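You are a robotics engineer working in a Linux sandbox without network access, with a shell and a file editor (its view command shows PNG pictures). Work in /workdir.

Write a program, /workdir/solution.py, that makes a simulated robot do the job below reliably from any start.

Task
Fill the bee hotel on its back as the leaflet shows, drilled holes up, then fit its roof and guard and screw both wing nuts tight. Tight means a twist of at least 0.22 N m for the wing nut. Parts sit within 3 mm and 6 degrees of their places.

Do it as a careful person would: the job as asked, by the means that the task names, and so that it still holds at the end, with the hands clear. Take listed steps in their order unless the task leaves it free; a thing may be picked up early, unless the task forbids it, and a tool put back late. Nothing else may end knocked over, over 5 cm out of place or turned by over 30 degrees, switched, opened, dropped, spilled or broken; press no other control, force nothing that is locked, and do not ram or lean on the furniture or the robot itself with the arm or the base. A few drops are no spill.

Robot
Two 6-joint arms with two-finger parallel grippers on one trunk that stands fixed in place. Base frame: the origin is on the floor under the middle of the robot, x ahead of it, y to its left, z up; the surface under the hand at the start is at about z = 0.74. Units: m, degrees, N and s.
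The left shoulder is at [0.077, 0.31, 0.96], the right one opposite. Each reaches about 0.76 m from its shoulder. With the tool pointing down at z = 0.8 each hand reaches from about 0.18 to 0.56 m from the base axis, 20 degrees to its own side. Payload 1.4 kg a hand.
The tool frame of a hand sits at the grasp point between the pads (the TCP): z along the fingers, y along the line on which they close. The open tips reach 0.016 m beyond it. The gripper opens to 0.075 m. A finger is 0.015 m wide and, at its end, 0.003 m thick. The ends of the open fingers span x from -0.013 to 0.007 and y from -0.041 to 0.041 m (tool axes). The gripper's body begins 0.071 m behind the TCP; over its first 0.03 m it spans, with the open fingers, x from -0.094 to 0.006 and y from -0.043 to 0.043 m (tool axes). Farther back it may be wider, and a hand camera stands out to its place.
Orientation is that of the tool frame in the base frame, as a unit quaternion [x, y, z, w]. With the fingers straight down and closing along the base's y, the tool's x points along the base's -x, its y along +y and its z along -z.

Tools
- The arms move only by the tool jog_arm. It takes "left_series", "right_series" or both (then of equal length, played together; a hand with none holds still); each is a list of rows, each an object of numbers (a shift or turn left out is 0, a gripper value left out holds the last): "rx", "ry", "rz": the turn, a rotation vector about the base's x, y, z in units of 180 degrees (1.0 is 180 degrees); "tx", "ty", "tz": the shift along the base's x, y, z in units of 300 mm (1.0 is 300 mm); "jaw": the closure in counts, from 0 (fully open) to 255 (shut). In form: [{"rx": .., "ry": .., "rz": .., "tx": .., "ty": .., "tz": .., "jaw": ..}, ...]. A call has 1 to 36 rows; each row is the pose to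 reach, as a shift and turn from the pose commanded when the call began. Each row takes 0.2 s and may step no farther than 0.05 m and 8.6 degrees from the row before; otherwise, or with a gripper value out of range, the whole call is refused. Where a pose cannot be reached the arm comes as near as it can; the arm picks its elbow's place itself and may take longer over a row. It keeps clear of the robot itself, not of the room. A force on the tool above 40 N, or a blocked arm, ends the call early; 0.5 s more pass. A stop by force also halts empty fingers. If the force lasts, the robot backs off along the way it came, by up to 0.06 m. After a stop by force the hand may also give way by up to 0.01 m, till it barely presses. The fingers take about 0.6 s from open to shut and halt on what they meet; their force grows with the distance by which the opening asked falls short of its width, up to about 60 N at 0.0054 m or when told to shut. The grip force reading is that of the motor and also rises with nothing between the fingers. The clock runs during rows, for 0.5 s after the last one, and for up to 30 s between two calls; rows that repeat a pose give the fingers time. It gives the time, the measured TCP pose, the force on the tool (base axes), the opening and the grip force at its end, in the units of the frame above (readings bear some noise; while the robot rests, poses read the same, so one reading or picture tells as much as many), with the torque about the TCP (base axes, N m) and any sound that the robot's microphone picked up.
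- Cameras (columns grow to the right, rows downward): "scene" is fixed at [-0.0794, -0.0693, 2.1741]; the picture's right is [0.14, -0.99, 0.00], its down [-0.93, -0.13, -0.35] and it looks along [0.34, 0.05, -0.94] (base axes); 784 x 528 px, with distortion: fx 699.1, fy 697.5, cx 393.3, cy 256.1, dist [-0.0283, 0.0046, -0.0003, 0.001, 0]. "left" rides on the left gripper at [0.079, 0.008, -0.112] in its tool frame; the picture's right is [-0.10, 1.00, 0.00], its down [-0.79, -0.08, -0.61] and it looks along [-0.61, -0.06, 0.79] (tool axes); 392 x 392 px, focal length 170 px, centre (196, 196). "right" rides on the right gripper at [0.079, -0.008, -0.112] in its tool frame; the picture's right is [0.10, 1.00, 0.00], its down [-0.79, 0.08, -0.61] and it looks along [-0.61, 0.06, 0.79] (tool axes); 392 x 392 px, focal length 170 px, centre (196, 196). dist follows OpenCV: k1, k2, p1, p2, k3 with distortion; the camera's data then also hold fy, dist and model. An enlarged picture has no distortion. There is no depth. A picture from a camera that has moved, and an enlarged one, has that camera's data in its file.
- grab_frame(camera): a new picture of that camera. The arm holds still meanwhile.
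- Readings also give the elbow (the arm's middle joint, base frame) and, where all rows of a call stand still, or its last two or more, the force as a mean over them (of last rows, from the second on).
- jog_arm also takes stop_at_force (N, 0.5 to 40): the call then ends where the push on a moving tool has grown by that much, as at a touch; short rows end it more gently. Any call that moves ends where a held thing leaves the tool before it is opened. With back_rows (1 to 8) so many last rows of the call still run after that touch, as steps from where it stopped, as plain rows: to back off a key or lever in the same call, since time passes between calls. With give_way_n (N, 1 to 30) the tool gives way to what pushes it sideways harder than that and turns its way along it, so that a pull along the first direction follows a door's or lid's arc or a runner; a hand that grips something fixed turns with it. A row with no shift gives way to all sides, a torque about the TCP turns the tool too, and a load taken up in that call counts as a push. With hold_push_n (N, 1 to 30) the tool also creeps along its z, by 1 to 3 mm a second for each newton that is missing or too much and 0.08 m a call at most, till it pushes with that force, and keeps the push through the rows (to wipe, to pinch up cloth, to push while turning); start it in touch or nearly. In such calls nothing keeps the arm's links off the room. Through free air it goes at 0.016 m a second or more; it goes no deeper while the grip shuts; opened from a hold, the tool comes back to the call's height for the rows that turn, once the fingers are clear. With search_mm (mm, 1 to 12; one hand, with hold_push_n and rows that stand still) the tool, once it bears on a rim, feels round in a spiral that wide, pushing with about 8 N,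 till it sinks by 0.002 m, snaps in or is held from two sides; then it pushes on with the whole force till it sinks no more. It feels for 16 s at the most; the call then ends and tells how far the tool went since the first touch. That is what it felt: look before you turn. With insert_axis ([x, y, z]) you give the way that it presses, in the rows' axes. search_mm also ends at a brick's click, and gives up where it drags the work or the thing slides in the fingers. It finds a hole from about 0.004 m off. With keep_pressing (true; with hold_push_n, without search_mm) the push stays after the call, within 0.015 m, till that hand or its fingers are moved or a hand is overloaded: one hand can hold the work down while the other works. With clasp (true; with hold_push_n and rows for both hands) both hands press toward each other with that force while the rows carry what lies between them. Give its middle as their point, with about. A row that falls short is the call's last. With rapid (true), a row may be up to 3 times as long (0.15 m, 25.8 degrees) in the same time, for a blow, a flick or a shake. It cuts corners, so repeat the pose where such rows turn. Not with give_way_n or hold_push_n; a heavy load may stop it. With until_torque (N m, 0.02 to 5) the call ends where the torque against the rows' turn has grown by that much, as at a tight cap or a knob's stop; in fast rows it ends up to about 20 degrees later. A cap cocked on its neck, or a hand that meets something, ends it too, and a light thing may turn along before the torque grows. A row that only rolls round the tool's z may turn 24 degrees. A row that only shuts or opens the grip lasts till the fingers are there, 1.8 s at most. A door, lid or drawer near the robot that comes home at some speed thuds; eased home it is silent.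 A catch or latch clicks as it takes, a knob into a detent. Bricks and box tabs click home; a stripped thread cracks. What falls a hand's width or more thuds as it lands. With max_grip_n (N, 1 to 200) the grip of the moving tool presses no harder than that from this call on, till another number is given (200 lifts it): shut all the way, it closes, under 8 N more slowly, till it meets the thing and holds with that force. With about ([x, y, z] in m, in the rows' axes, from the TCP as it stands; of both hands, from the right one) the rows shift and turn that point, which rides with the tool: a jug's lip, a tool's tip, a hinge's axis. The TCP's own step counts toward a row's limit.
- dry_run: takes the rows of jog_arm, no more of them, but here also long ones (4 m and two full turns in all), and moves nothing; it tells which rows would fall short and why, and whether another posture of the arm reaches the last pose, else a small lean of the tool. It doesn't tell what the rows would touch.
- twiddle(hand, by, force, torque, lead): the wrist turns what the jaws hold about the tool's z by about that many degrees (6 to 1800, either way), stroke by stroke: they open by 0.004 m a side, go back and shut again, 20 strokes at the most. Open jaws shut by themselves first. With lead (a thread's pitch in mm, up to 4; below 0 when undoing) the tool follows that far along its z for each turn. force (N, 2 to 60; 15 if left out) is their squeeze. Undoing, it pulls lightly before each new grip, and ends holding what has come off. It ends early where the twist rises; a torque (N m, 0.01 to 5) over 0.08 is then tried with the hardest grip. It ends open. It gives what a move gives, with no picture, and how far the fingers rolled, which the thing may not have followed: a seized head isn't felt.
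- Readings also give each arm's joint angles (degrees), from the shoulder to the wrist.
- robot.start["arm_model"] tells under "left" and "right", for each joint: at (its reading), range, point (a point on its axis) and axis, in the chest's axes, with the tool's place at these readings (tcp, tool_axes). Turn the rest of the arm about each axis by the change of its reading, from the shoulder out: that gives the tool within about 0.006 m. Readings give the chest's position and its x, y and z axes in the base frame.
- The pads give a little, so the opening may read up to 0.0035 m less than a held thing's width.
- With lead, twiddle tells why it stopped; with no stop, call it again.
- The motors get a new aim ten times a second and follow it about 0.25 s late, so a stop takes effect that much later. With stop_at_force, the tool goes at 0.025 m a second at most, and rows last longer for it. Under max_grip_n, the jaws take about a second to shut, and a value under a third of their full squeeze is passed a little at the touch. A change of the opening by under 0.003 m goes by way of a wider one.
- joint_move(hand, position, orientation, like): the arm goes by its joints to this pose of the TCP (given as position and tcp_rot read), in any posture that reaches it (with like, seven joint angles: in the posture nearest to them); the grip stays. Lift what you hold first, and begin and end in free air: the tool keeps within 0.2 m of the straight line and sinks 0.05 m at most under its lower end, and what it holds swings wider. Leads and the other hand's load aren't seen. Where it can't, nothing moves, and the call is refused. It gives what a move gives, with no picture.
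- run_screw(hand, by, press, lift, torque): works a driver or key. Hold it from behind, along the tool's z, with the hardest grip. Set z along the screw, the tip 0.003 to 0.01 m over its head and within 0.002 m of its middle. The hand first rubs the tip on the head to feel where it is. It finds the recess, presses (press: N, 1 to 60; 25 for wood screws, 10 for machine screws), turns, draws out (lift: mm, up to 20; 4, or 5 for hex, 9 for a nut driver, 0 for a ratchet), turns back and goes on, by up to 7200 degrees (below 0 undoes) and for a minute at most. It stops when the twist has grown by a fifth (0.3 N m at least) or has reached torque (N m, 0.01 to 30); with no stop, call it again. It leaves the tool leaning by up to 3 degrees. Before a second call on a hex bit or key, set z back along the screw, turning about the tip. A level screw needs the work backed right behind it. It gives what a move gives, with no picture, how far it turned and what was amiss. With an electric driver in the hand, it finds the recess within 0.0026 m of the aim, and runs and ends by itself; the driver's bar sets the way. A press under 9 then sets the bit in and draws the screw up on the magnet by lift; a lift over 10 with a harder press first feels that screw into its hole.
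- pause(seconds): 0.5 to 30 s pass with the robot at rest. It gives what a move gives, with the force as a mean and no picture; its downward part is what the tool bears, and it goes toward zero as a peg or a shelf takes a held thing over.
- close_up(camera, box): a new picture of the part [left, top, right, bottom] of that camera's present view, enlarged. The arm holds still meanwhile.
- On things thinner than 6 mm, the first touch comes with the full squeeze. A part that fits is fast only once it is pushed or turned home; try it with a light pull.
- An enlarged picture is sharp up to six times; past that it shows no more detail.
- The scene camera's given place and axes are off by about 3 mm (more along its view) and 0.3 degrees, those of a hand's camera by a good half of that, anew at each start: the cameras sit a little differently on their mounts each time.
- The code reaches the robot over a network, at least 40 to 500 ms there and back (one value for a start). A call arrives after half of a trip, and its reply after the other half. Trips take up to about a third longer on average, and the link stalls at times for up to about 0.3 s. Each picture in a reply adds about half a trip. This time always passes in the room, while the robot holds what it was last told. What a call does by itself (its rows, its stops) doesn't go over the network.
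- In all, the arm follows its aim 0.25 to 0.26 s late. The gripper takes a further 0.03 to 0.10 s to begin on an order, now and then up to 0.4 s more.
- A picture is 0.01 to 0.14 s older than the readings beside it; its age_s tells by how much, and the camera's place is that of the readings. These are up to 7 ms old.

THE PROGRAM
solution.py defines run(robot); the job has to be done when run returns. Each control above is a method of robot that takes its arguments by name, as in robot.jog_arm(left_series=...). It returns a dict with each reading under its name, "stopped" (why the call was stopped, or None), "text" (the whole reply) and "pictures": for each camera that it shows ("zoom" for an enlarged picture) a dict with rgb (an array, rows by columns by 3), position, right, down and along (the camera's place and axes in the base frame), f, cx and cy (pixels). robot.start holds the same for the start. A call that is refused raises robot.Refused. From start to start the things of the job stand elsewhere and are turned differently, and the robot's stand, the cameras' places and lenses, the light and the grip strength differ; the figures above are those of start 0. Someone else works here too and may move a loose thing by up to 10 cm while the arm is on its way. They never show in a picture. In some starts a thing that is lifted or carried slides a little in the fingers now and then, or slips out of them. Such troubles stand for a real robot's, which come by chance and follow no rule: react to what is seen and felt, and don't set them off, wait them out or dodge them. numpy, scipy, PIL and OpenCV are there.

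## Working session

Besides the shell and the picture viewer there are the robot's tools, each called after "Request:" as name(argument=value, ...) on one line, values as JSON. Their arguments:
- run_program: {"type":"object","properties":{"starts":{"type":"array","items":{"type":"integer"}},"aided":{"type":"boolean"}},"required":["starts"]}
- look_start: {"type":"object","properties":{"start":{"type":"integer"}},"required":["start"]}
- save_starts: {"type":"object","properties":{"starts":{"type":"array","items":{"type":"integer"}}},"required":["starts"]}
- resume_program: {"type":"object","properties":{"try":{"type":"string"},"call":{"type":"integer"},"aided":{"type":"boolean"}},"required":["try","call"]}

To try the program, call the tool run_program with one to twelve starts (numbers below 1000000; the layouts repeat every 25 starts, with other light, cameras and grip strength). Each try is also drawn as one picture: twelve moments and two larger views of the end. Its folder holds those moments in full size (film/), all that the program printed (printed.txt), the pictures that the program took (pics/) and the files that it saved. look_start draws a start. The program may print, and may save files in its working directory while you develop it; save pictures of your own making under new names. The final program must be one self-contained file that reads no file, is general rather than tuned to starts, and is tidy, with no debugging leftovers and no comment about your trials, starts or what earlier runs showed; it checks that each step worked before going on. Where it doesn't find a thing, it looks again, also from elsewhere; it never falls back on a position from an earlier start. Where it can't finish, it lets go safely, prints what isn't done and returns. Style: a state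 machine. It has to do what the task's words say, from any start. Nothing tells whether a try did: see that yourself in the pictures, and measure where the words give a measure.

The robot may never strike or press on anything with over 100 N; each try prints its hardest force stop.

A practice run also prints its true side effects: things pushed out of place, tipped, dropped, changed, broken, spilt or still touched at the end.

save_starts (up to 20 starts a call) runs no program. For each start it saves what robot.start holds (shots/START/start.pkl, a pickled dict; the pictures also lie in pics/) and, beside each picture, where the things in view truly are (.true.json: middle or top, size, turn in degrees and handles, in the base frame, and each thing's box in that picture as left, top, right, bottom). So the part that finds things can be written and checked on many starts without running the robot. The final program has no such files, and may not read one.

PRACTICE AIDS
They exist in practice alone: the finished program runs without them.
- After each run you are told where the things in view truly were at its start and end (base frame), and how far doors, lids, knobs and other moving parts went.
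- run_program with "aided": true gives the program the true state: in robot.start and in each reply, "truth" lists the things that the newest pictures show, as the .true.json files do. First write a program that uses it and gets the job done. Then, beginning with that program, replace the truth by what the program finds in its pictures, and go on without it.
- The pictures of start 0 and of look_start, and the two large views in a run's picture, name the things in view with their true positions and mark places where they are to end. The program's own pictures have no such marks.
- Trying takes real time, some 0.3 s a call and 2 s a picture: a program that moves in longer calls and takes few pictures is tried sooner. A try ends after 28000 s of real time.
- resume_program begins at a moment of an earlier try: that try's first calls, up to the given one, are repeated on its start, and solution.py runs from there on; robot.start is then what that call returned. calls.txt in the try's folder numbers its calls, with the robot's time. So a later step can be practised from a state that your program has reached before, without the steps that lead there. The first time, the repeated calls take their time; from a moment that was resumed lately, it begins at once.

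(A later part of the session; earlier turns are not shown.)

```bash
cd /workdir; ls -R runs/002_start0 | head -60; head -c 3000 runs/002_start0/printed.txt; cat runs/002_start0/calls.txt; python3 -c "
from PIL import Image
import glob
fs=sorted(glob.glob('runs/002_start0/pics/*zoom*.png'));print(fs)
W=Image.new('RGB',(784*2,528*2))
for k,f in enumerate(fs[1:5]): W.paste(Image.open(f),((k%2)*784,(k//2)*528))
W.save('v/a.png')
W=Image.new('RGB',(784*2,528*2))
for k,f in enumerate(fs[5:9]): W.paste(Image.open(f),((k%2)*784,(k//2)*528))
W.save('v/b.png')
"
```

```text
runs/002_start0:
calls.txt
film
film.png
pics
printed.txt
solution.py

runs/002_start0/film:
00_0s.png
01_0s.png
02_0s.png
03_0s.png
04_0s.png
05_0s.png
06_2s.png
07_2s.png
08_2s.png
09_2s.png
10_2s.png
11_2s.png

runs/002_start0/pics:
000_left.json
000_left.png
000_right.json
000_right.png
000_scene.json
000_scene.png
001_zoom.json
001_zoom.png
002_zoom.json
002_zoom.png
003_zoom.json
003_zoom.png
004_zoom.json
004_zoom.png
005_zoom.json
005_zoom.png
006_zoom.json
006_zoom.png
007_zoom.json
007_zoom.png
008_zoom.json
008_zoom.png
009_zoom.json
009_zoom.png
[{'name': 'hotel case', 'centre': [0.501, -0.04, 0.787], 'size': [0.17, 0.157, 0.094], 'yaw': 89.0, 'tilt': 0, 'foot_top_z': [0.74, 0.834]}, {'name': 'long divider', 'centre': [0.603, 0.289, 0.777], 'size': [0.147, 0.008, 0.058], 'yaw': -90.0, 'tilt': 0, 'foot_top_z': [0.748, 0.806]}, {'name': 'short divider', 'centre': [0.548, 0.289, 0.777], 'size': [0.125, 0.008, 0.058], 'yaw': -90.0, 'tilt': 0, 'foot_top_z': [0.748, 0.806]}, {'name': 'bamboo cane', 'centre': [0.505, 0.112, 0.777], 'size': [0.018, 0.018, 0.058], 'yaw': 65.0, 'tilt': 0, 'foot_top_z': [0.748, 0.806]}, {'name': 'bamboo cane', 'centre': [0.37, 0.192, 0.777], 'size': [0.018, 0.018, 0.058], 'yaw':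 174.0, 'tilt': 0, 'foot_top_z': [0.748, 0.806]}, {'name': 'bamboo cane', 'centre': [0.409, 0.056, 0.748], 'size': [0.018, 0.018, 0.058], 'yaw': -180.0, 'tilt': 90, 'foot_top_z': [0.737, 0.76]}, {'name': 'bamboo cane', 'centre': [0.383, 0.272, 0.777], 'size': [0.018, 0.018, 0.058], 'yaw': 92.0, 'tilt': 0, 'foot_top_z': [0.748, 0.806]}, {'name': 'bamboo cane', 'centre': [0.311, 0.429, 0.769], 'size': [0.018, 0.018, 0.058], 'yaw': 45.0, 'tilt': 0, 'foot_top_z': [0.74, 0.798]}, {'name': 'bamboo cane', 'centre': [0.412, 0.136, 0.777], 'size': [0.018, 0.018, 0.058], 'yaw': 176.0, 'tilt': 0, 'foot_top_z': [0.748, 0.806]}, {'name': 'nesting tube', 'centre': [0.507, 0.26, 0.777], 'size': [0.024, 0.024, 0.058], 'yaw': -23.0, 'tilt': 0, 'foot_top_z': [0.748, 0.806]}, {'name': 'nesting tube', 'centre': [0.336, 0.338, 0.777], 'size': [0.024, 0.024, 0.058], 'yaw': 165.0, 'tilt': 0, 'foot_top_z': [0.748, 0.806]}, {'name': 'nesting tube', 'centre': [0.352, 0.491, 0.769], 'size': [0.024, 0.024, 0.058], 'yaw': -104.0, 'tilt': 0, 'foot_top_z': [0.74, 0.798]}, {'name': 'nesting tube', 'centre': [0.342, -0.076, 0.769], 'size': [0.024, 0.024, 0.058], 'yaw': 135.0, 'tilt': 0, 'foot_top_z': [0.74, 0.798]}, {'name': 'drilled block', 'centre': [0.471, 0.166, 0.777], 'size': [0.029, 0.051, 0.058], 'yaw': 64.0, 'tilt': 0, 'foot_top_z': [0.748, 0.806]}, {'name': 'drilled block', 'centre': [0.482, 0.467, 0.769], 'size': [0.029, 0.051, 0.058], 'yaw': 15.0, 'tilt': 0, 'foot_top_z': [0.74, 0.798]}, {'name': 'birch log', 'centre': [0.724, 0.253, 0.769], 'size': [0.05, 0.05, 0.058], 'yaw': 136.0, 'tilt': 0, 'foot_top_z': [0.74, 0.798]}]
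['Refused', 'start']
[340, 25, 560, 170] (527, 784, 3) {'position': array([-0.0794, -0.0693,  2.1741]), 'right': array([ 0.1353, -0.9908,  0.    ]), 'down': array([-0.9298, -0.127 , -0.3455]), 'along': array([ 0.3423,  0.0468, -0.9384]), 'f': 2482.5, 'cx': 190.0, 'cy': 829.5, 'age_s': 0.097} None
[345, 45, 450, 125] (527, 784, 3) {'position': array([-0.0794, -0.0693,  2.1741]), 'right': array([ 0.1353, -0.9908,  0.    ]), 'down': array([-0.9298, -0.127 , -0.3455]), 'along': array([ 0.3423,  0.0468, -0.9384]), 'f': 4566.7, 'cx': 365.1, 'cy': 1385.8, 'age_s': 0.066} None
[445, 45, 550, 125] (527, 784, 3) {'position': array([-0.0794, -0.0693,  2.1741]), 'right': array([ 0.1353, -0.9908,  0.    ]1 0.1 s close_up
2 0.2 s close_up
3 0.4 s close_up
4 0.6 s close_up
5 0.7 s close_up
6 1.0 s close_up
7 1.2 s close_up
8 1.4 s close_up
9 1.5 s close_up
['runs/002_start0/pics/001_zoom.png', 'runs/002_start0/pics/002_zoom.png', 'runs/002_start0/pics/003_zoom.png', 'runs/002_start0/pics/004_zoom.png', 'runs/002_start0/pics/005_zoom.png', 'runs/002_start0/pics/006_zoom.png', 'runs/002_start0/pics/007_zoom.png', 'runs/002_start0/pics/008_zoom.png', 'runs/002_start0/pics/009_zoom.png']
```

View /workdir/v/a.png

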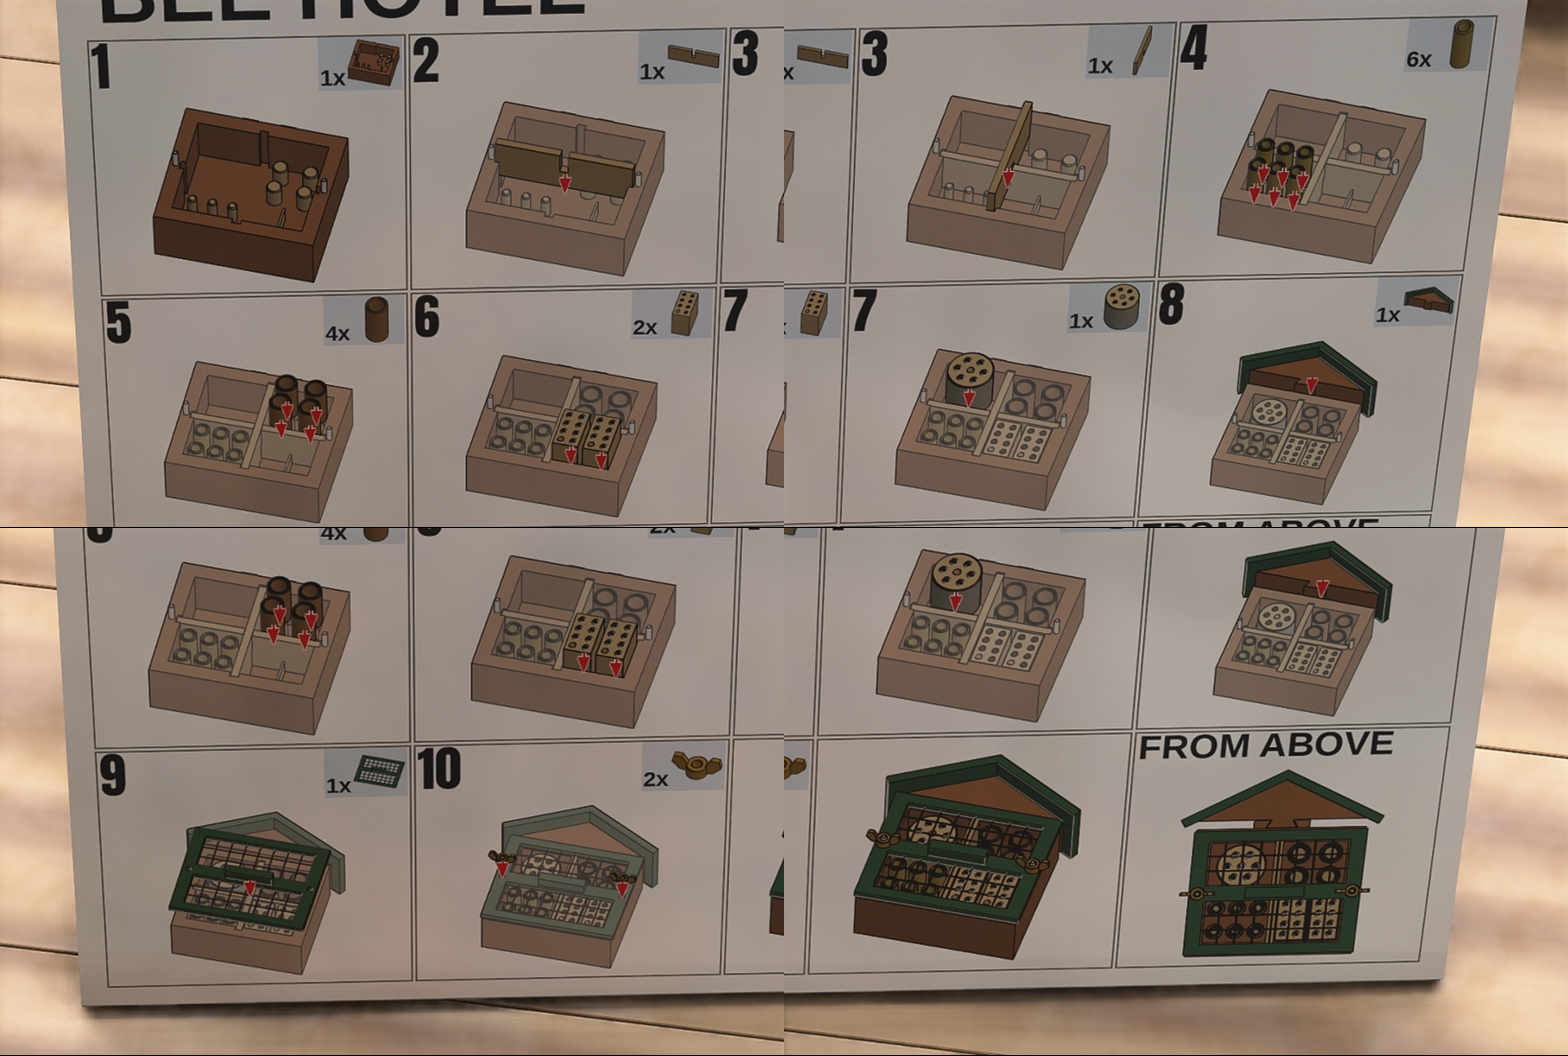

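View /workdir/v/b.png

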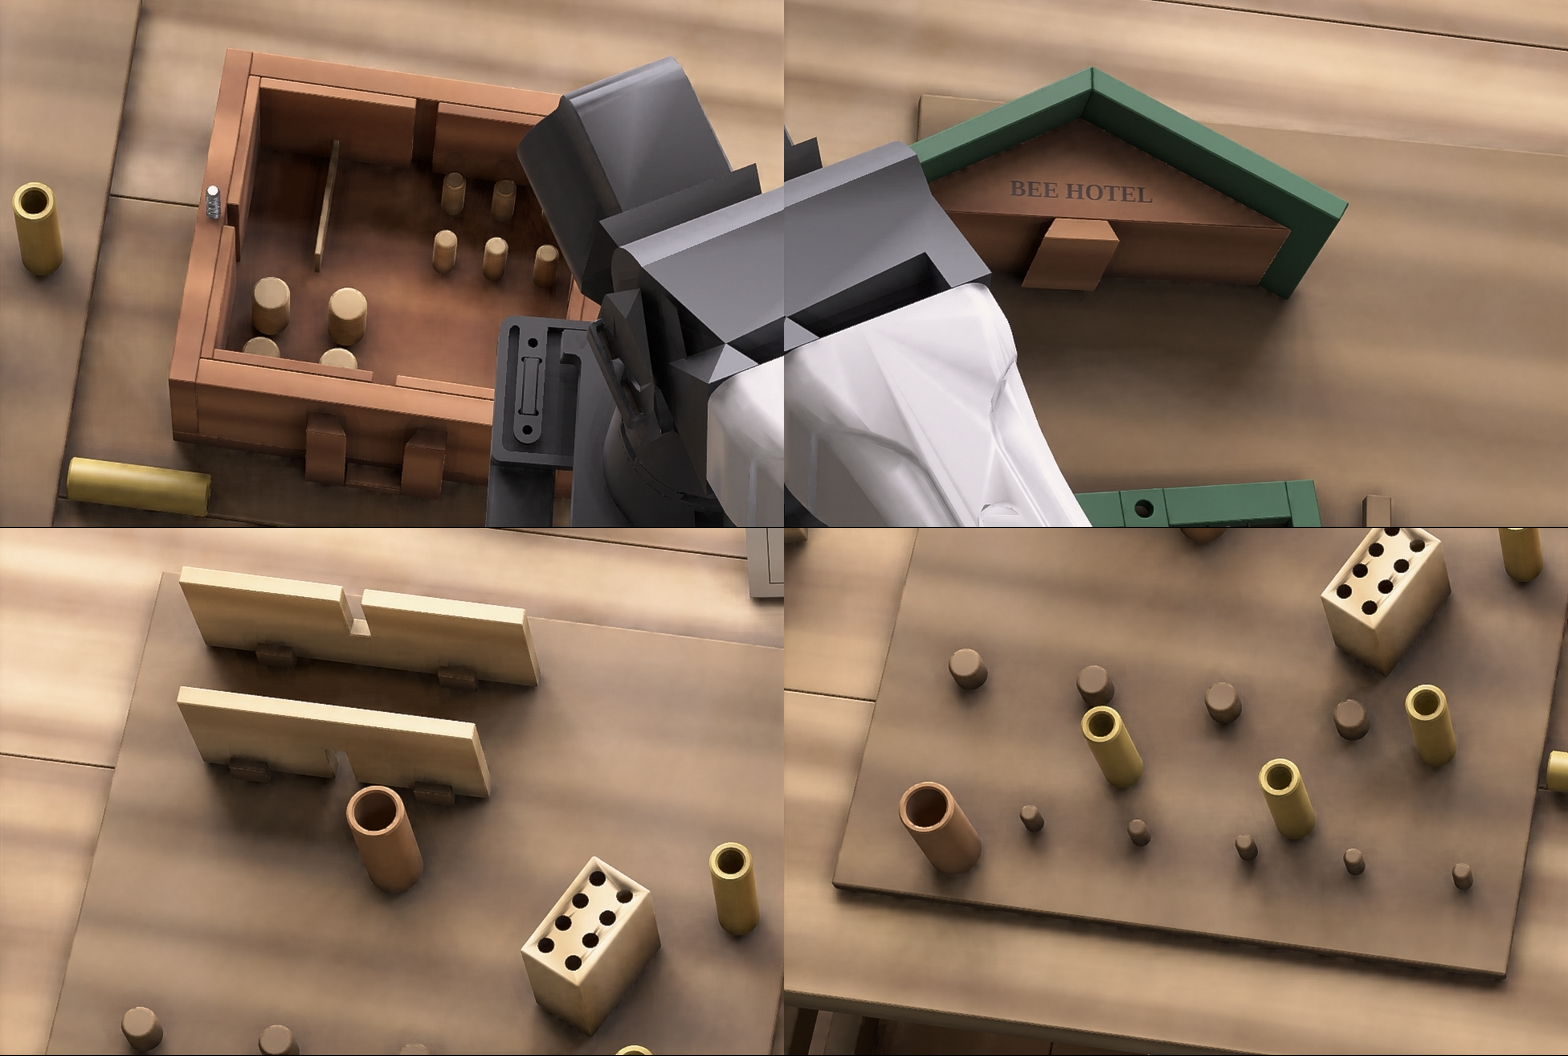

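View /workdir/runs/002_start0/film.png

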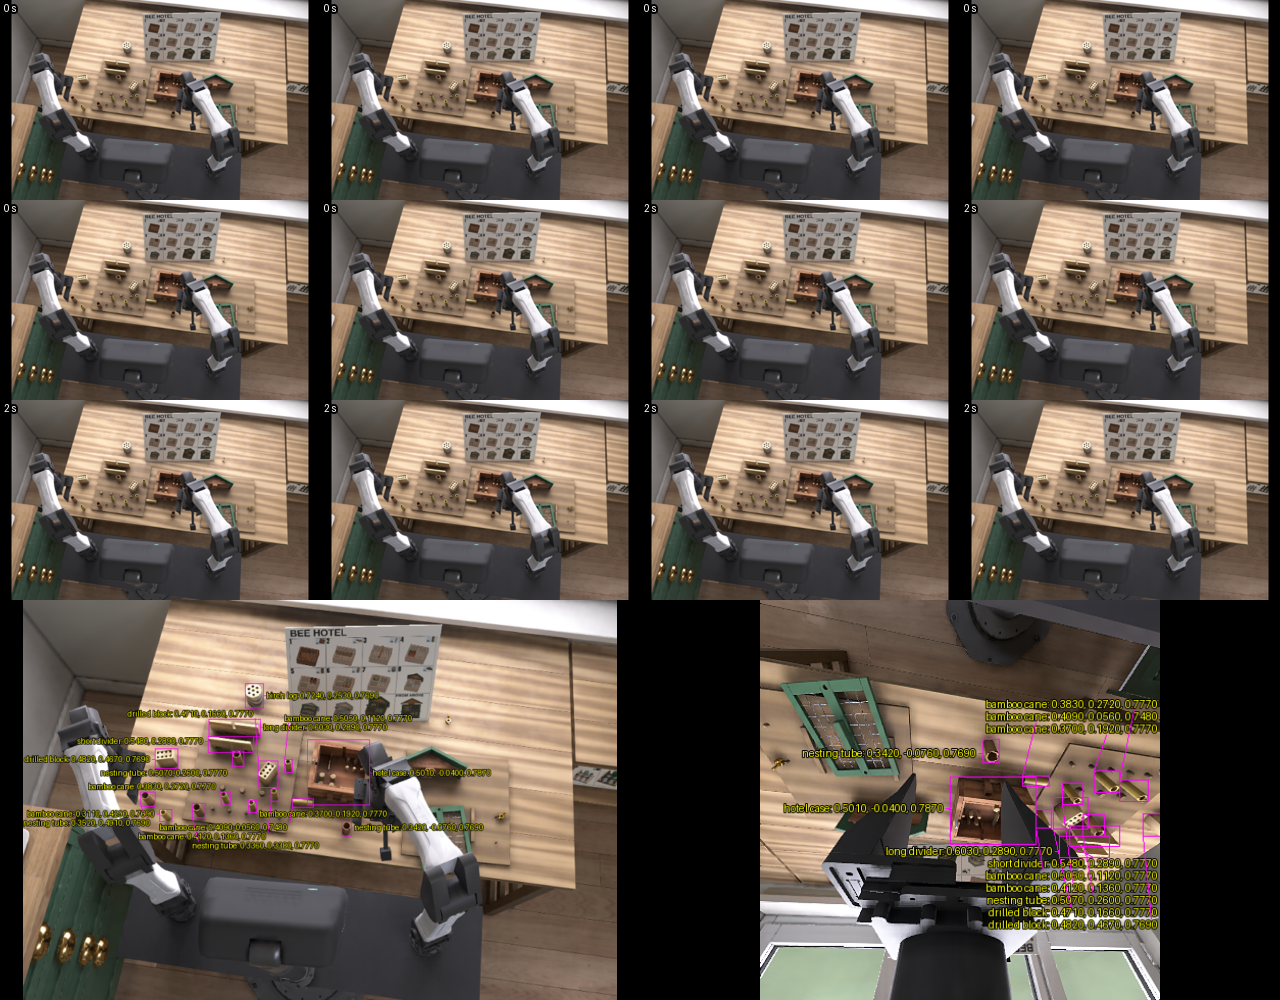

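```bash
cd /workdir; python3 -c "
import json,pickle,numpy as np
for i in range(12):
  T=json.load(open('shots/%d/pics/000_scene.true.json'%i))['things']
  s=pickle.load(open('shots/%d/start.pkl'%i,'rb'))
  c=s['pictures']['scene']
  print(i,len(T),'cam',c['position'],c['f'],'case',T[0]['centre'],T[0]['yaw'],'chest',s['chest position'], s['left_position'], s['right_position'])
  for t in T[1:]:
    d=np.hypot(t['centre'][0]-.06,t['centre'][1]-.3); e=np.hypot(t['centre'][0]-.06,t['centre'][1]+.3)
    if t['tilt']>3 or d>.58 or d<.22 or t['name'] not in ('bamboo cane','nesting tube','drilled block','birch log','long divider','short divider'): print('     ',t['name'],t['centre'],t['yaw'],t['tilt'],'%.2f %.2f'%(d,e))
"
cat > solution.py <<'EOF'
import numpy as np, pickle, os, time, sys
def run(robot):
    print(os.getcwd(), os.listdir('.'), os.path.exists('/workdir/shots'), os.cpu_count(), sys.version)
    t=time.time()
    r=robot.jog_arm(right_series=[dict(ty=-i*0.1) for i in range(1,6)])
    print(time.time()-t, list(r.keys()), list(r['pictures'].keys())); print(r['text'])
    t=time.time()
    r=robot.jog_arm(right_series=[dict(ty=-i*0.01) for i in range(1,37)])
    print(time.time()-t); print(r['text'])
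    t=time.time()
    r=robot.grab_frame(camera='scene')
    print(time.time()-t, list(r.keys())); print(r['text'])
    t=time.time()
    r=robot.grab_frame(camera='left')
    print(time.time()-t); print(r['text'])
    t=time.time()
    r=robot.close_up(camera='left',box=[100,100,300,300])
    print(time.time()-t, r['pictures']['zoom']['rgb'].shape); print(r['text'])
    t=time.time()
    r=robot.pause(seconds=10)
    print(time.time()-t); print(r['text'])
    t=time.time()
    r=robot.dry_run(left_series=[dict(tx=1.2,tz=-0.5)])
    print(time.time()-t, list(r.keys())); print(r['text'])
    t=time.time()
    r=robot.joint_move(hand='left',position=[0.35,0.3,0.95],orientation=[0,1,0,0])
    print(time.time()-t, list(r.keys())); print(r['text'])
EOF
```

```text
0 16 cam [-0.0794 -0.0693  2.1741] 699.1 case [0.501, -0.04, 0.787] 89.0 chest [0.0001, -0.0001, 0.96] [0.2695, 0.457, 1.0219] [0.2946, -0.154, 0.981]
      bamboo cane [0.409, 0.056, 0.748] -180.0 90 0.43 0.50
      birch log [0.724, 0.253, 0.769] 136.0 0 0.67 0.86
1 16 cam [-0.3527 -0.6156  1.9251] 691.1 case [0.461, 0.04, 0.787] -141.0 chest [-0.0, -0.0002, 0.96] [0.2022, 0.5191, 0.9796] [0.2692, -0.043, 0.9814]
      bamboo cane [0.231, 0.398, 0.769] 175.0 0 0.20 0.72
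      bamboo cane [0.235, 0.351, 0.769] -79.0 0 0.18 0.67
      nesting tube [0.69, 0.41, 0.769] 117.0 0 0.64 0.95
      drilled block [0.371, 0.499, 0.776] -34.0 17 0.37 0.86
      birch log [0.67, 0.325, 0.769] 106.0 0 0.61 0.87
2 16 cam [ 0.1697 -0.7793  1.5508] 562.8 case [0.477, 0.046, 0.787] -104.0 chest [0.0001, -0.0001, 0.9603] [0.2105, 0.5145, 0.9804] [0.2723, -0.0211, 0.9803]
      nesting tube [0.361, 0.532, 0.751] 180.0 90 0.38 0.88
      nesting tube [0.48, 0.529, 0.751] 173.0 90 0.48 0.93
      drilled block [0.569, 0.586, 0.769] 55.0 0 0.58 1.02
      drilled block [0.667, 0.322, 0.769] 139.0 0 0.61 0.87
3 16 cam [-0.0591  0.9072  1.8001] 699.1 case [0.476, -0.005, 0.787] -90.0 chest [-0.0001, 0.0, 0.96] [0.3217, 0.2287, 0.9802] [0.2731, -0.0295, 0.9795]
      bamboo cane [0.675, 0.273, 0.769] -116.0 0 0.62 0.84
      drilled block [0.292, 0.449, 0.773] 88.0 11 0.28 0.78
4 16 cam [ 0.1397 -0.7273  1.5224] 531.7 case [0.402, 0.036, 0.787] -29.0 chest [-0.0, -0.0001, 0.9599] [0.2802, 0.2752, 0.9814] [0.2728, -0.0097, 0.9811]
      nesting tube [0.492, 0.144, 0.751] -178.0 90 0.46 0.62
      nesting tube [0.274, 0.163, 0.751] 125.0 90 0.25 0.51
      nesting tube [0.702, 0.323, 0.769] -172.0 0 0.64 0.89
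      birch log [0.598, 0.168, 0.773] -110.0 12 0.55 0.71
5 16 cam [ 0.2597 -1.1132  1.7085] 699.1 case [0.392, -0.011, 0.787] -122.0 chest [-0.0001, -0.0, 0.9601] [0.3393, 0.2054, 0.9808] [0.2638, -0.0711, 0.9808]
      bamboo cane [0.542, 0.475, 0.748] 180.0 90 0.51 0.91
      bamboo cane [0.565, -0.036, 0.769] -146.0 0 0.61 0.57
      nesting tube [0.276, 0.129, 0.751] 113.0 90 0.28 0.48
      nesting tube [0.693, 0.384, 0.769] 137.0 0 0.64 0.93
      drilled block [0.435, 0.489, 0.755] 64.0 90 0.42 0.87
6 16 cam [0.1504 0.6504 1.6668] 552.9 case [0.476, -0.055, 0.787] -90.0 chest [-0.0001, 0.0, 0.9601] [0.298, 0.1546, 0.98] [0.312, -0.12, 0.9798]
      bamboo cane [0.594, -0.146, 0.769] -105.0 0 0.70 0.56
      drilled block [0.611, 0.063, 0.773] 139.0 9 0.60 0.66
      birch log [0.778, 0.269, 0.769] -134.0 0 0.72 0.92
7 16 cam [ 0.1865 -0.1991  1.8914] 535.0 case [0.367, -0.019, 0.787] -91.0 chest [-0.0, -0.0, 0.9598] [0.2622, 0.4616, 0.9804] [0.3146, -0.1153, 0.9811]
      bamboo cane [0.468, 0.429, 0.748] -179.0 90 0.43 0.84
      bamboo cane [0.553, -0.107, 0.769] -127.0 0 0.64 0.53
      nesting tube [0.566, 0.041, 0.751] -5.0 90 0.57 0.61
      nesting tube [0.679, 0.282, 0.769] -114.0 0 0.62 0.85
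      drilled block [0.649, 0.389, 0.769] -161.0 0 0.60 0.91
8 16 cam [ 0.3691 -0.8119  1.4472] 503.2 case [0.493, 0.079, 0.787] -91.0 chest [0.0002, 0.0002, 0.9598] [0.3197, 0.2316, 1.0127] [0.2708, -0.0268, 0.9812]
      long divider [0.655, 0.39, 0.777] -90.0 0 0.60 0.91
      nesting tube [0.727, 0.362, 0.769] -121.0 0 0.67 0.94
      birch log [0.686, 0.015, 0.769] -22.0 0 0.69 0.70
9 16 cam [0.1092 0.5246 1.7687] 496.5 case [0.447, -0.059, 0.787] 15.0 chest [0.0, -0.0, 0.96] [0.2791, 0.4429, 1.0209] [0.3078, -0.1371, 0.983]
      bamboo cane [0.581, -0.001, 0.769] -141.0 0 0.60 0.60
      bamboo cane [0.623, -0.156, 0.769] -171.0 0 0.72 0.58
      drilled block [0.726, 0.24, 0.769] 96.0 0 0.67 0.86
      birch log [0.497, 0.079, 0.775] 97.0 19 0.49 0.58
10 16 cam [-0.4086  1.1164  2.1179] 699.1 case [0.447, 0.024, 0.787] 94.0 chest [-0.0, -0.0001, 0.96] [0.3086, 0.2492, 0.9805] [0.2729, -0.0086, 0.9805]
      bamboo cane [0.617, 0.08, 0.769] -7.0 0 0.60 0.67
      nesting tube [0.286, 0.478, 0.751] -168.0 90 0.29 0.81
      drilled block [0.559, 0.484, 0.755] -130.0 90 0.53 0.93
11 16 cam [0.0287 0.1736 2.2463] 699.1 case [0.387, -0.061, 0.787] -171.0 chest [-0.0001, 0.0001, 0.96] [0.34, 0.2043, 0.9808] [0.2662, -0.0601, 1.0166]
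      bamboo cane [0.803, 0.216, 0.769] -138.0 0 0.75 0.90
      drilled block [0.495, 0.402, 0.775] -178.0 16 0.45 0.83
      birch log [0.66, 0.205, 0.773] -91.0 11 0.61 0.78
```

Request:
run_program(starts=[0])

```text
start 0: the program ran to its end; ended at 22 s after 8 calls; force stops 0; side effects: none; picture: runs/003_start0/film.png
truly, at the start (base frame, m): hotel case middle [0.501, -0.04, 0.787], turned 89.0 degrees; long divider middle [0.603, 0.289, 0.777], turned -90.0 degrees; short divider middle [0.548, 0.289, 0.777], turned -90.0 degrees; bamboo cane middle [0.505, 0.112, 0.777], turned 65.0 degrees; bamboo cane middle [0.37, 0.192, 0.777], turned 174.0 degrees; bamboo cane middle [0.409, 0.056, 0.748], turned -180.0 degrees; bamboo cane middle [0.383, 0.272, 0.777], turned 92.0 degrees; bamboo cane middle [0.311, 0.429, 0.769], turned 45.0 degrees; bamboo cane middle [0.412, 0.136, 0.777], turned 176.0 degrees; nesting tube middle [0.507, 0.26, 0.777], turned -23.0 degrees; nesting tube middle [0.336, 0.338, 0.777], turned 165.0 degrees; nesting tube middle [0.352, 0.491, 0.769], turned -104.0 degrees; nesting tube middle [0.342, -0.076, 0.769], turned 135.0 degrees; drilled block middle [0.471, 0.166, 0.777], turned 64.0 degrees; drilled block middle [0.482, 0.467, 0.769], turned 15.0 degrees; birch log middle [0.724, 0.253, 0.769], turned 136.0 degrees
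truly, at the end (base frame, m): hotel case middle [0.501, -0.04, 0.787], turned 89.0 degrees; long divider middle [0.603, 0.289, 0.777], turned -90.0 degrees; short divider middle [0.548, 0.289, 0.777], turned -90.0 degrees; bamboo cane middle [0.505, 0.112, 0.777], turned 65.0 degrees; bamboo cane middle [0.37, 0.192, 0.777], turned 174.0 degrees; bamboo cane middle [0.409, 0.056, 0.748], turned -180.0 degrees; bamboo cane middle [0.383, 0.272, 0.777], turned 92.0 degrees; bamboo cane middle [0.311, 0.429, 0.769], turned 45.0 degrees; bamboo cane middle [0.412, 0.136, 0.777], turned 176.0 degrees; nesting tube middle [0.507, 0.26, 0.777], turned -23.0 degrees; nesting tube middle [0.336, 0.338, 0.777], turned 165.0 degrees; nesting tube middle [0.352, 0.491, 0.769], turned -104.0 degrees; nesting tube middle [0.342, -0.076, 0.769], turned 135.0 degrees; drilled block middle [0.471, 0.166, 0.777], turned 64.0 degrees; drilled block middle [0.482, 0.467, 0.769], turned 15.0 degrees; birch log middle [0.724, 0.253, 0.769], turned 136.0 degrees
 allow a turn about the tool's z of: [150.0, -100.0]
chest position: [0.0001, -0.0001, 0.96]
chest axes: [[1.0, 0.0, 0.0], [0.0, 1.0, 0.0], [0.0, 0.0, 1.0]]
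2.034771203994751 ['stopped', 'text', 'taken', 'pictures']
taken
0.40656328201293945
taken
0.4851198196411133 (392, 392, 3)
1.96 times; it has an f, cx and cy of its own
5.070968151092529
clock: 20.5
left_position: [0.2696, 0.457, 1.0219]
left_tcp_rot: [-0.002, 1.0, 0.008, -0.001]
left_ft_force: [-0.1, 0.3, 0.7]
left_mean force: [-0.01, 0.01, 0.1]
left_wrist_torque: [-0.01, 0.0, 0.01]
left_finger_gap: 0.075
left_grasp_force: 0.1
left_joint angles: [-31.3, 6.0, 0.0, 88.7, 84.9, 90.8, -31.1]
left_elbow: [0.1028, 0.3249, 1.2212]
right_position: [0.2939, -0.4109, 0.9815]
right_tcp_rot: [-0.001, 1.0, -0.01, -0.006]
right_ft_force: [-0.4, -0.1, -0.8]
right_mean force: [-0.64, 0.49, -0.46]
right_wrist_torque: [0.02, 0.01, -0.01]
right_finger_gap: 0.075
right_grasp_force: 0.0
right_joint angles: [-21.0, 6.1, 0.0, 97.9, 76.2, 91.3, -21.1]
right_elbow: [0.1052, -0.3164, 1.2245]
chest position: [0.0001, -0.0001, 0.96]
chest axes: [[1.0, 0.0, 0.0], [0.0, 1.0, 0.0], [0.0, 0.0, 1.0]]
0.9637506008148193 ['stopped', 'text', 'left hand would fall short', 'pictures']
left hand would fall short: row 1 (row 1: joint 4 at its end (1 is at the shoulder); short by 0.183 m and 0.0 degrees; no clear posture reaches the last pose from here)
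0.7650275230407715 ['stopped', 'text', 'clock', 'left_position', 'left_tcp_rot', 'left_ft_force', 'left_wrist_torque', 'left_finger_gap', 'left_grasp_force', 'left_joint angles', 'left_elbow', 'right_position', 'right_tcp_rot', 'right_ft_force', 'right_wrist_torque', 'right_finger_gap', 'right_grasp_force', 'right_joint angles', 'right_elbow', 'chest position', 'chest axes', 'pictures']
clock: 21.8
left_position: [0.3516, 0.3, 0.953]
left_tcp_rot: [0.0, 1.0, 0.002, 0.004]
left_ft_force: [1.7, 0.0, 1.3]
left_wrist_torque: [-0.01, 0.08, -0.04]
left_finger_gap: 0.075
left_grasp_force: 0.1
left_joint angles: [0.1, 13.6, 0.0, 95.4, 70.5, 90.2, 0.0]
left_elbow: [0.1459, 0.2987, 1.2169]
right_position: [0.2939, -0.411, 0.9815]
right_tcp_rot: [-0.001, 1.0, -0.01, -0.006]
right_ft_force: [-0.7, 0.8, -0.4]
right_wrist_torque: [0.01, 0.01, -0.01]
right_finger_gap: 0.075
right_grasp_force: 0.0
right_joint angles: [-21.0, 6.1, 0.0, 97.9, 76.2, 91.3, -21.2]
right_elbow: [0.1052, -0.3164, 1.2245]
chest position: [0.0001, -0.0001, 0.96]
chest axes: [[1.0, -0.0001, 0.0], [0.0001, 1.0, 0.0], [0.0, 0.0, 1.0]]
```

```bash
cd /workdir; ls runs; cat runs/003*/printed.txt; cat runs/003*/calls.txt; ls runs/003*/pics
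```

```text
002_start0
003_start0
/workdir/runs/003_start0 ['.link', 'solution.py', 'printed.txt', 'pics'] True 2 3.13.15 (main, Aug  5 2026, 12:25:43) [GCC 15.3.0]
1.2556121349334717 ['stopped', 'text', 'clock', 'left_position', 'left_tcp_rot', 'left_ft_force', 'left_wrist_torque', 'left_finger_gap', 'left_grasp_force', 'left_joint angles', 'left_elbow', 'right_position', 'right_tcp_rot', 'right_ft_force', 'right_wrist_torque', 'right_finger_gap', 'right_grasp_force', 'right_joint angles', 'right_elbow', "right joints allow a turn about the tool's z of", 'chest position', 'chest axes', 'pictures'] []
clock: 1.6
left_position: [0.2696, 0.457, 1.0219]
left_tcp_rot: [-0.002, 1.0, 0.008, -0.001]
left_ft_force: [-0.1, -0.8, 0.2]
left_wrist_torque: [0.0, -0.04, 0.01]
left_finger_gap: 0.075
left_grasp_force: 0.1
left_joint angles: [-31.3, 6.0, 0.0, 88.7, 84.9, 90.8, -31.1]
left_elbow: [0.1028, 0.3249, 1.2212]
right_position: [0.2968, -0.3026, 0.9816]
right_tcp_rot: [-0.001, 1.0, -0.009, -0.005]
right_ft_force: [1.7, 0.0, 0.3]
right_wrist_torque: [-0.05, -0.01, -0.04]
right_finger_gap: 0.075
right_grasp_force: 0.0
right_joint angles: [0.1, 2.4, 0.0, 101.9, 76.3, 91.0, 0.0]
right_elbow: [0.0908, -0.3006, 1.2244]
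right joints allow a turn about the tool's z of: [120.0, -120.0]
chest position: [0.0001, -0.0001, 0.96]
chest axes: [[1.0, 0.0, 0.0], [0.0, 1.0, 0.0], [0.0, 0.0, 1.0]]
5.1877546310424805
clock: 9.4
left_position: [0.2696, 0.457, 1.0219]
left_tcp_rot: [-0.002, 1.0, 0.008, -0.001]
left_ft_force: [1.6, 0.1, 0.7]
left_wrist_torque: [-0.02, 0.0, 0.0]
left_finger_gap: 0.075
left_grasp_force: 0.0
left_joint angles: [-31.3, 6.0, 0.0, 88.7, 84.9, 90.8, -31.1]
left_elbow: [0.1028, 0.3249, 1.2212]
right_position: [0.2938, -0.4108, 0.9812]
right_tcp_rot: [-0.002, 1.0, -0.009, -0.007]
right_ft_force: [-1.0, 1.6, 0.0]
right_wrist_torque: [-0.01, 0.02, -0.03]
right_finger_gap: 0.075
right_grasp_force: 0.1
right_joint angles: [-21.0, 6.1, 0.0, 98.0, 76.2, 91.3, -21.2]
right_elbow: [0.1052, -0.3164, 1.2245]
right joints allow a turn about the tool's z of: [150.0, -100.0]
chest position: [0.0001, -0.0001, 0.96]
chest axes: [[1.0, 0.0, 0.0], [0.0, 1.0, 0.0], [0.0, 0.0, 1.0]]
2.034771203994751 ['stopped', 'text', 'taken', 'pictures']
taken
0.40656328201293945
taken
0.4851198196411133 (392, 392, 3)
1.96 times; it has an f, cx and cy of its own
5.070968151092529
clock: 20.5
left_position: [0.2696, 0.457, 1.0219]
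left_tcp_rot: [-0.002, 1.0, 0.008, -0.001]
left_ft_force: [-0.1, 0.3, 0.7]
left_mean force: [-0.01, 0.01, 0.1]
left_wrist_torque: [-0.01, 0.0, 0.01]
left_finger_gap: 0.075
left_grasp_force: 0.1
left_joint angles: [-31.3, 6.0, 0.0, 88.7, 84.9, 90.8, -31.1]
left_elbow: [0.1028, 0.3249, 1.2212]
right_position: [0.2939, -0.4109, 0.9815]
right_tcp_rot: [-0.001, 1.0, -0.01, -0.006]
right_ft_force: [-0.4, -0.1, -0.8]
right_mean force: [-0.64, 0.49, -0.46]
right_wrist_torque: [0.02, 0.01, -0.01]
right_finger_gap: 0.075
right_grasp_force: 0.0
right_joint angles: [-21.0, 6.1, 0.0, 97.9, 76.2, 91.3, -21.1]
right_elbow: [0.1052, -0.3164, 1.2245]
chest position: [0.0001, -0.0001, 0.96]
chest axes: [[1.0, 0.0, 0.0], [0.0, 1.0, 0.0], [0.0, 0.0, 1.0]]
0.9637506008148193 ['stopped', 'text', 'left hand would fall short', 'pictures']
left hand would fall short: row 1 (row 1: joint 4 at its end (1 is at the shoulder); short by 0.183 m and 0.0 degrees; no clear posture reaches the last pose from here)
0.7650275230407715 ['stopped', 'text', 'clock', 'left_position', 'left_tcp_rot', 'left_ft_force', 'left_wrist_torque', 'left_finger_gap', 'left_grasp_force', 'left_joint angles', 'left_elbow', 'right_position', 'right_tcp_rot', 'right_ft_force', 'right_wrist_torque', 'right_finger_gap', 'right_grasp_force', 'right_joint angles', 'right_elbow', 'chest position', 'chest axes', 'pictures']
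clock: 21.8
left_position: [0.3516, 0.3, 0.953]
left_tcp_rot: [0.0, 1.0, 0.002, 0.004]
left_ft_force: [1.7, 0.0, 1.3]
left_wrist_torque: [-0.01, 0.08, -0.04]
left_finger_gap: 0.075
left_grasp_force: 0.1
left_joint angles: [0.1, 13.6, 0.0, 95.4, 70.5, 90.2, 0.0]
left_elbow: [0.1459, 0.2987, 1.2169]
right_position: [0.2939, -0.411, 0.9815]
right_tcp_rot: [-0.001, 1.0, -0.01, -0.006]
right_ft_force: [-0.7, 0.8, -0.4]
right_wrist_torque: [0.01, 0.01, -0.01]
right_finger_gap: 0.075
right_grasp_force: 0.0
right_joint angles: [-21.0, 6.1, 0.0, 97.9, 76.2, 91.3, -21.2]
right_elbow: [0.1052, -0.3164, 1.2245]
chest position: [0.0001, -0.0001, 0.96]
chest axes: [[1.0, -0.0001, 0.0], [0.0001, 1.0, 0.0], [0.0, 0.0, 1.0]]
1 1.6 s jog_arm
2 9.4 s jog_arm
3 9.5 s grab_frame
4 9.7 s grab_frame
5 9.8 s close_up
6 20.5 s pause
7 20.6 s dry_run
8 21.8 s joint_move
000_left.json
000_left.png
000_right.json
000_right.png
000_scene.json
000_scene.png
004_scene.json
004_scene.png
005_left.json
005_left.png
006_zoom.json
006_zoom.png
```

```bash
cd /workdir; python3 -c "
import json,pickle,numpy as np
from scipy.spatial.transform import Rotation as R
np.set_printoptions(precision=4,suppress=True,linewidth=200)
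for i in range(12):
  s=pickle.load(open('shots/%d/start.pkl'%i,'rb'))
  c=s['pictures']['scene']
  print(i,'scene',c['rgb'].shape,c['f'],c.get('model'),c.get('dist'))
  for h in ('left','right'):
    c=s['pictures'][h]
    Rt=R.from_quat(s[h+'_tcp_rot']).as_matrix()
    print('   ',h,c['rgb'].shape,c['f'],c['cx'],c['cy'],c.get('model'),c.get('dist'),Rt.T@(c['position']-s[h+'_position']),Rt.T@c['along'],Rt.T@c['right'], s['arm_model'][h]['point'][0])
"
python3 -c "
from PIL import Image
W=Image.new('RGB',(392*4,392*2))
for k in range(8): W.paste(Image.open('shots/%d/pics/000_%s.png'%(k,'left' if k%2 else 'right')),((k%4)*392,(k//4)*392))
W.save('v/a.png')"
```

```text
0 scene (528, 784, 3) 699.1 radial [-0.0283  0.0046 -0.0003  0.001   0.    ]
    left (392, 392, 3) 169.7 196.0 196.0 None None [ 0.0798  0.0083 -0.1136] [-0.6103 -0.0598  0.7899] [-0.097   0.9953  0.0004] [0.06, 0.3, -0.0409]
    right (392, 392, 3) 169.7 196.0 196.0 None None [ 0.0783 -0.0077 -0.1129] [-0.6105  0.0603  0.7896] [ 0.0969  0.9952 -0.0011] [0.06, -0.3, -0.0409]
1 scene (528, 784, 3) 691.1 radial [-0.0283  0.0046 -0.0003  0.001   0.    ]
    left (392, 392, 3) 169.7 196.0 196.0 None None [ 0.0794  0.0083 -0.1138] [-0.6101 -0.0586  0.7902] [-0.0975  0.9952 -0.0016] [0.06, 0.3, -0.0409]
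    right (392, 392, 3) 169.7 196.0 196.0 None None [ 0.0781 -0.0081 -0.113 ] [-0.6093  0.0601  0.7906] [ 0.0965  0.9953 -0.0015] [0.06, -0.3, -0.0409]
2 scene (528, 784, 3) 562.8 radial [-0.0283  0.0046 -0.0003  0.001   0.    ]
    left (392, 392, 3) 169.7 196.0 196.0 None None [ 0.0787  0.008  -0.113 ] [-0.6087 -0.0591  0.7913] [-0.098   0.9952 -0.0012] [0.06, 0.3, -0.0409]
    right (392, 392, 3) 169.7 196.0 196.0 None None [ 0.0789 -0.0082 -0.1131] [-0.6089  0.0604  0.791 ] [ 0.0977  0.9952 -0.0008] [0.06, -0.3, -0.0409]
3 scene (528, 784, 3) 699.1 radial [-0.0283  0.0046 -0.0003  0.001   0.    ]
    left (392, 392, 3) 169.7 196.0 196.0 None None [ 0.0801  0.0075 -0.1133] [-0.6099 -0.0617  0.7902] [-0.0993  0.995   0.001 ] [0.06, 0.3, -0.0409]
    right (392, 392, 3) 169.7 196.0 196.0 None None [ 0.079  -0.0069 -0.1132] [-0.6091  0.058   0.7909] [ 0.0949  0.9954 -0.    ] [0.06, -0.3, -0.0409]
4 scene (528, 784, 3) 531.7 radial [-0.0283  0.0046 -0.0003  0.001   0.    ]
    left (392, 392, 3) 169.7 196.0 196.0 None None [ 0.0789  0.0066 -0.113 ] [-0.6097 -0.0581  0.7904] [-0.0971  0.9953 -0.0017] [0.06, 0.3, -0.0409]
    right (392, 392, 3) 169.7 196.0 196.0 None None [ 0.0792 -0.0075 -0.1126] [-0.6092  0.0603  0.7907] [ 0.0971  0.9953 -0.0009] [0.06, -0.3, -0.0409]
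5 scene (528, 784, 3) 699.1 radial [-0.0283  0.0046 -0.0003  0.001   0.    ]
    left (392, 392, 3) 169.7 196.0 196.0 None None [ 0.0803  0.0078 -0.1134] [-0.6101 -0.0594  0.7901] [-0.0983  0.9952 -0.0012] [0.06, 0.3, -0.0409]
    right (392, 392, 3) 169.7 196.0 196.0 None None [ 0.0785 -0.0072 -0.1132] [-0.6099  0.0591  0.7902] [ 0.0959  0.9954 -0.0005] [0.06, -0.3, -0.0409]
6 scene (528, 784, 3) 552.9 radial [-0.0283  0.0046 -0.0003  0.001   0.    ]
    left (392, 392, 3) 169.7 196.0 196.0 None None [ 0.0791  0.0071 -0.1136] [-0.6094 -0.0602  0.7906] [-0.0972  0.9953  0.0007] [0.06, 0.3, -0.0409]
    right (392, 392, 3) 169.7 196.0 196.0 None None [ 0.0792 -0.0072 -0.1131] [-0.609   0.0611  0.7909] [0.1003 0.9949 0.0004] [0.06, -0.3, -0.0409]
7 scene (528, 784, 3) 535.0 radial [-0.0283  0.0046 -0.0003  0.001   0.    ]
    left (392, 392, 3) 169.7 196.0 196.0 None None [ 0.0784  0.0075 -0.1133] [-0.6093 -0.0594  0.7907] [-0.0968  0.9953  0.0003] [0.06, 0.3, -0.0409]
    right (392, 392, 3) 169.7 196.0 196.0 None None [ 0.0796 -0.0079 -0.1129] [-0.6102  0.0592  0.7899] [0.0975 0.9952 0.0008] [0.06, -0.3, -0.0409]
8 scene (528, 784, 3) 503.2 radial [-0.0283  0.0046 -0.0003  0.001   0.    ]
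    left (392, 392, 3) 169.7 196.0 196.0 None None [ 0.0794  0.0073 -0.1132] [-0.6094 -0.0601  0.7905] [-0.0979  0.9952  0.0002] [0.06, 0.3, -0.0409]
    right (392, 392, 3) 169.7 196.0 196.0 None None [ 0.0788 -0.0073 -0.1127] [-0.6097  0.059   0.7904] [ 0.096   0.9953 -0.0003] [0.06, -0.3, -0.0409]
9 scene (528, 784, 3) 496.5 radial [-0.0283  0.0046 -0.0003  0.001   0.    ]
    left (392, 392, 3) 169.7 196.0 196.0 None None [ 0.0796  0.0073 -0.1135] [-0.6105 -0.0629  0.7896] [-0.1003  0.995   0.0016] [0.06, 0.3, -0.0409]
    right (392, 392, 3) 169.7 196.0 196.0 None None [ 0.079  -0.0068 -0.1133] [-0.6098  0.0571  0.7904] [0.0945 0.9955 0.0009] [0.06, -0.3, -0.0409]
10 scene (528, 784, 3) 699.1 radial [-0.0283  0.0046 -0.0003  0.001   0.    ]
    left (392, 392, 3) 169.7 196.0 196.0 None None [ 0.0788  0.0085 -0.1137] [-0.6095 -0.058   0.7907] [-0.0964  0.9953 -0.0013] [0.06, 0.3, -0.0409]
    right (392, 392, 3) 169.7 196.0 196.0 None None [ 0.0787 -0.0084 -0.113 ] [-0.6079  0.0593  0.7919] [0.0982 0.9952 0.0008] [0.06, -0.3, -0.0409]
11 scene (528, 784, 3) 699.1 radial [-0.0283  0.0046 -0.0003  0.001   0.    ]
    left (392, 392, 3) 169.7 196.0 196.0 None None [ 0.0796  0.0075 -0.1132] [-0.6091 -0.0604  0.7908] [-0.0956  0.9954  0.0024] [0.06, 0.3, -0.0409]
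    right (392, 392, 3) 169.7 196.0 196.0 None None [ 0.0788 -0.007  -0.113 ] [-0.6089  0.0589  0.7911] [0.0971 0.9953 0.0007] [0.06, -0.3, -0.0409]
```

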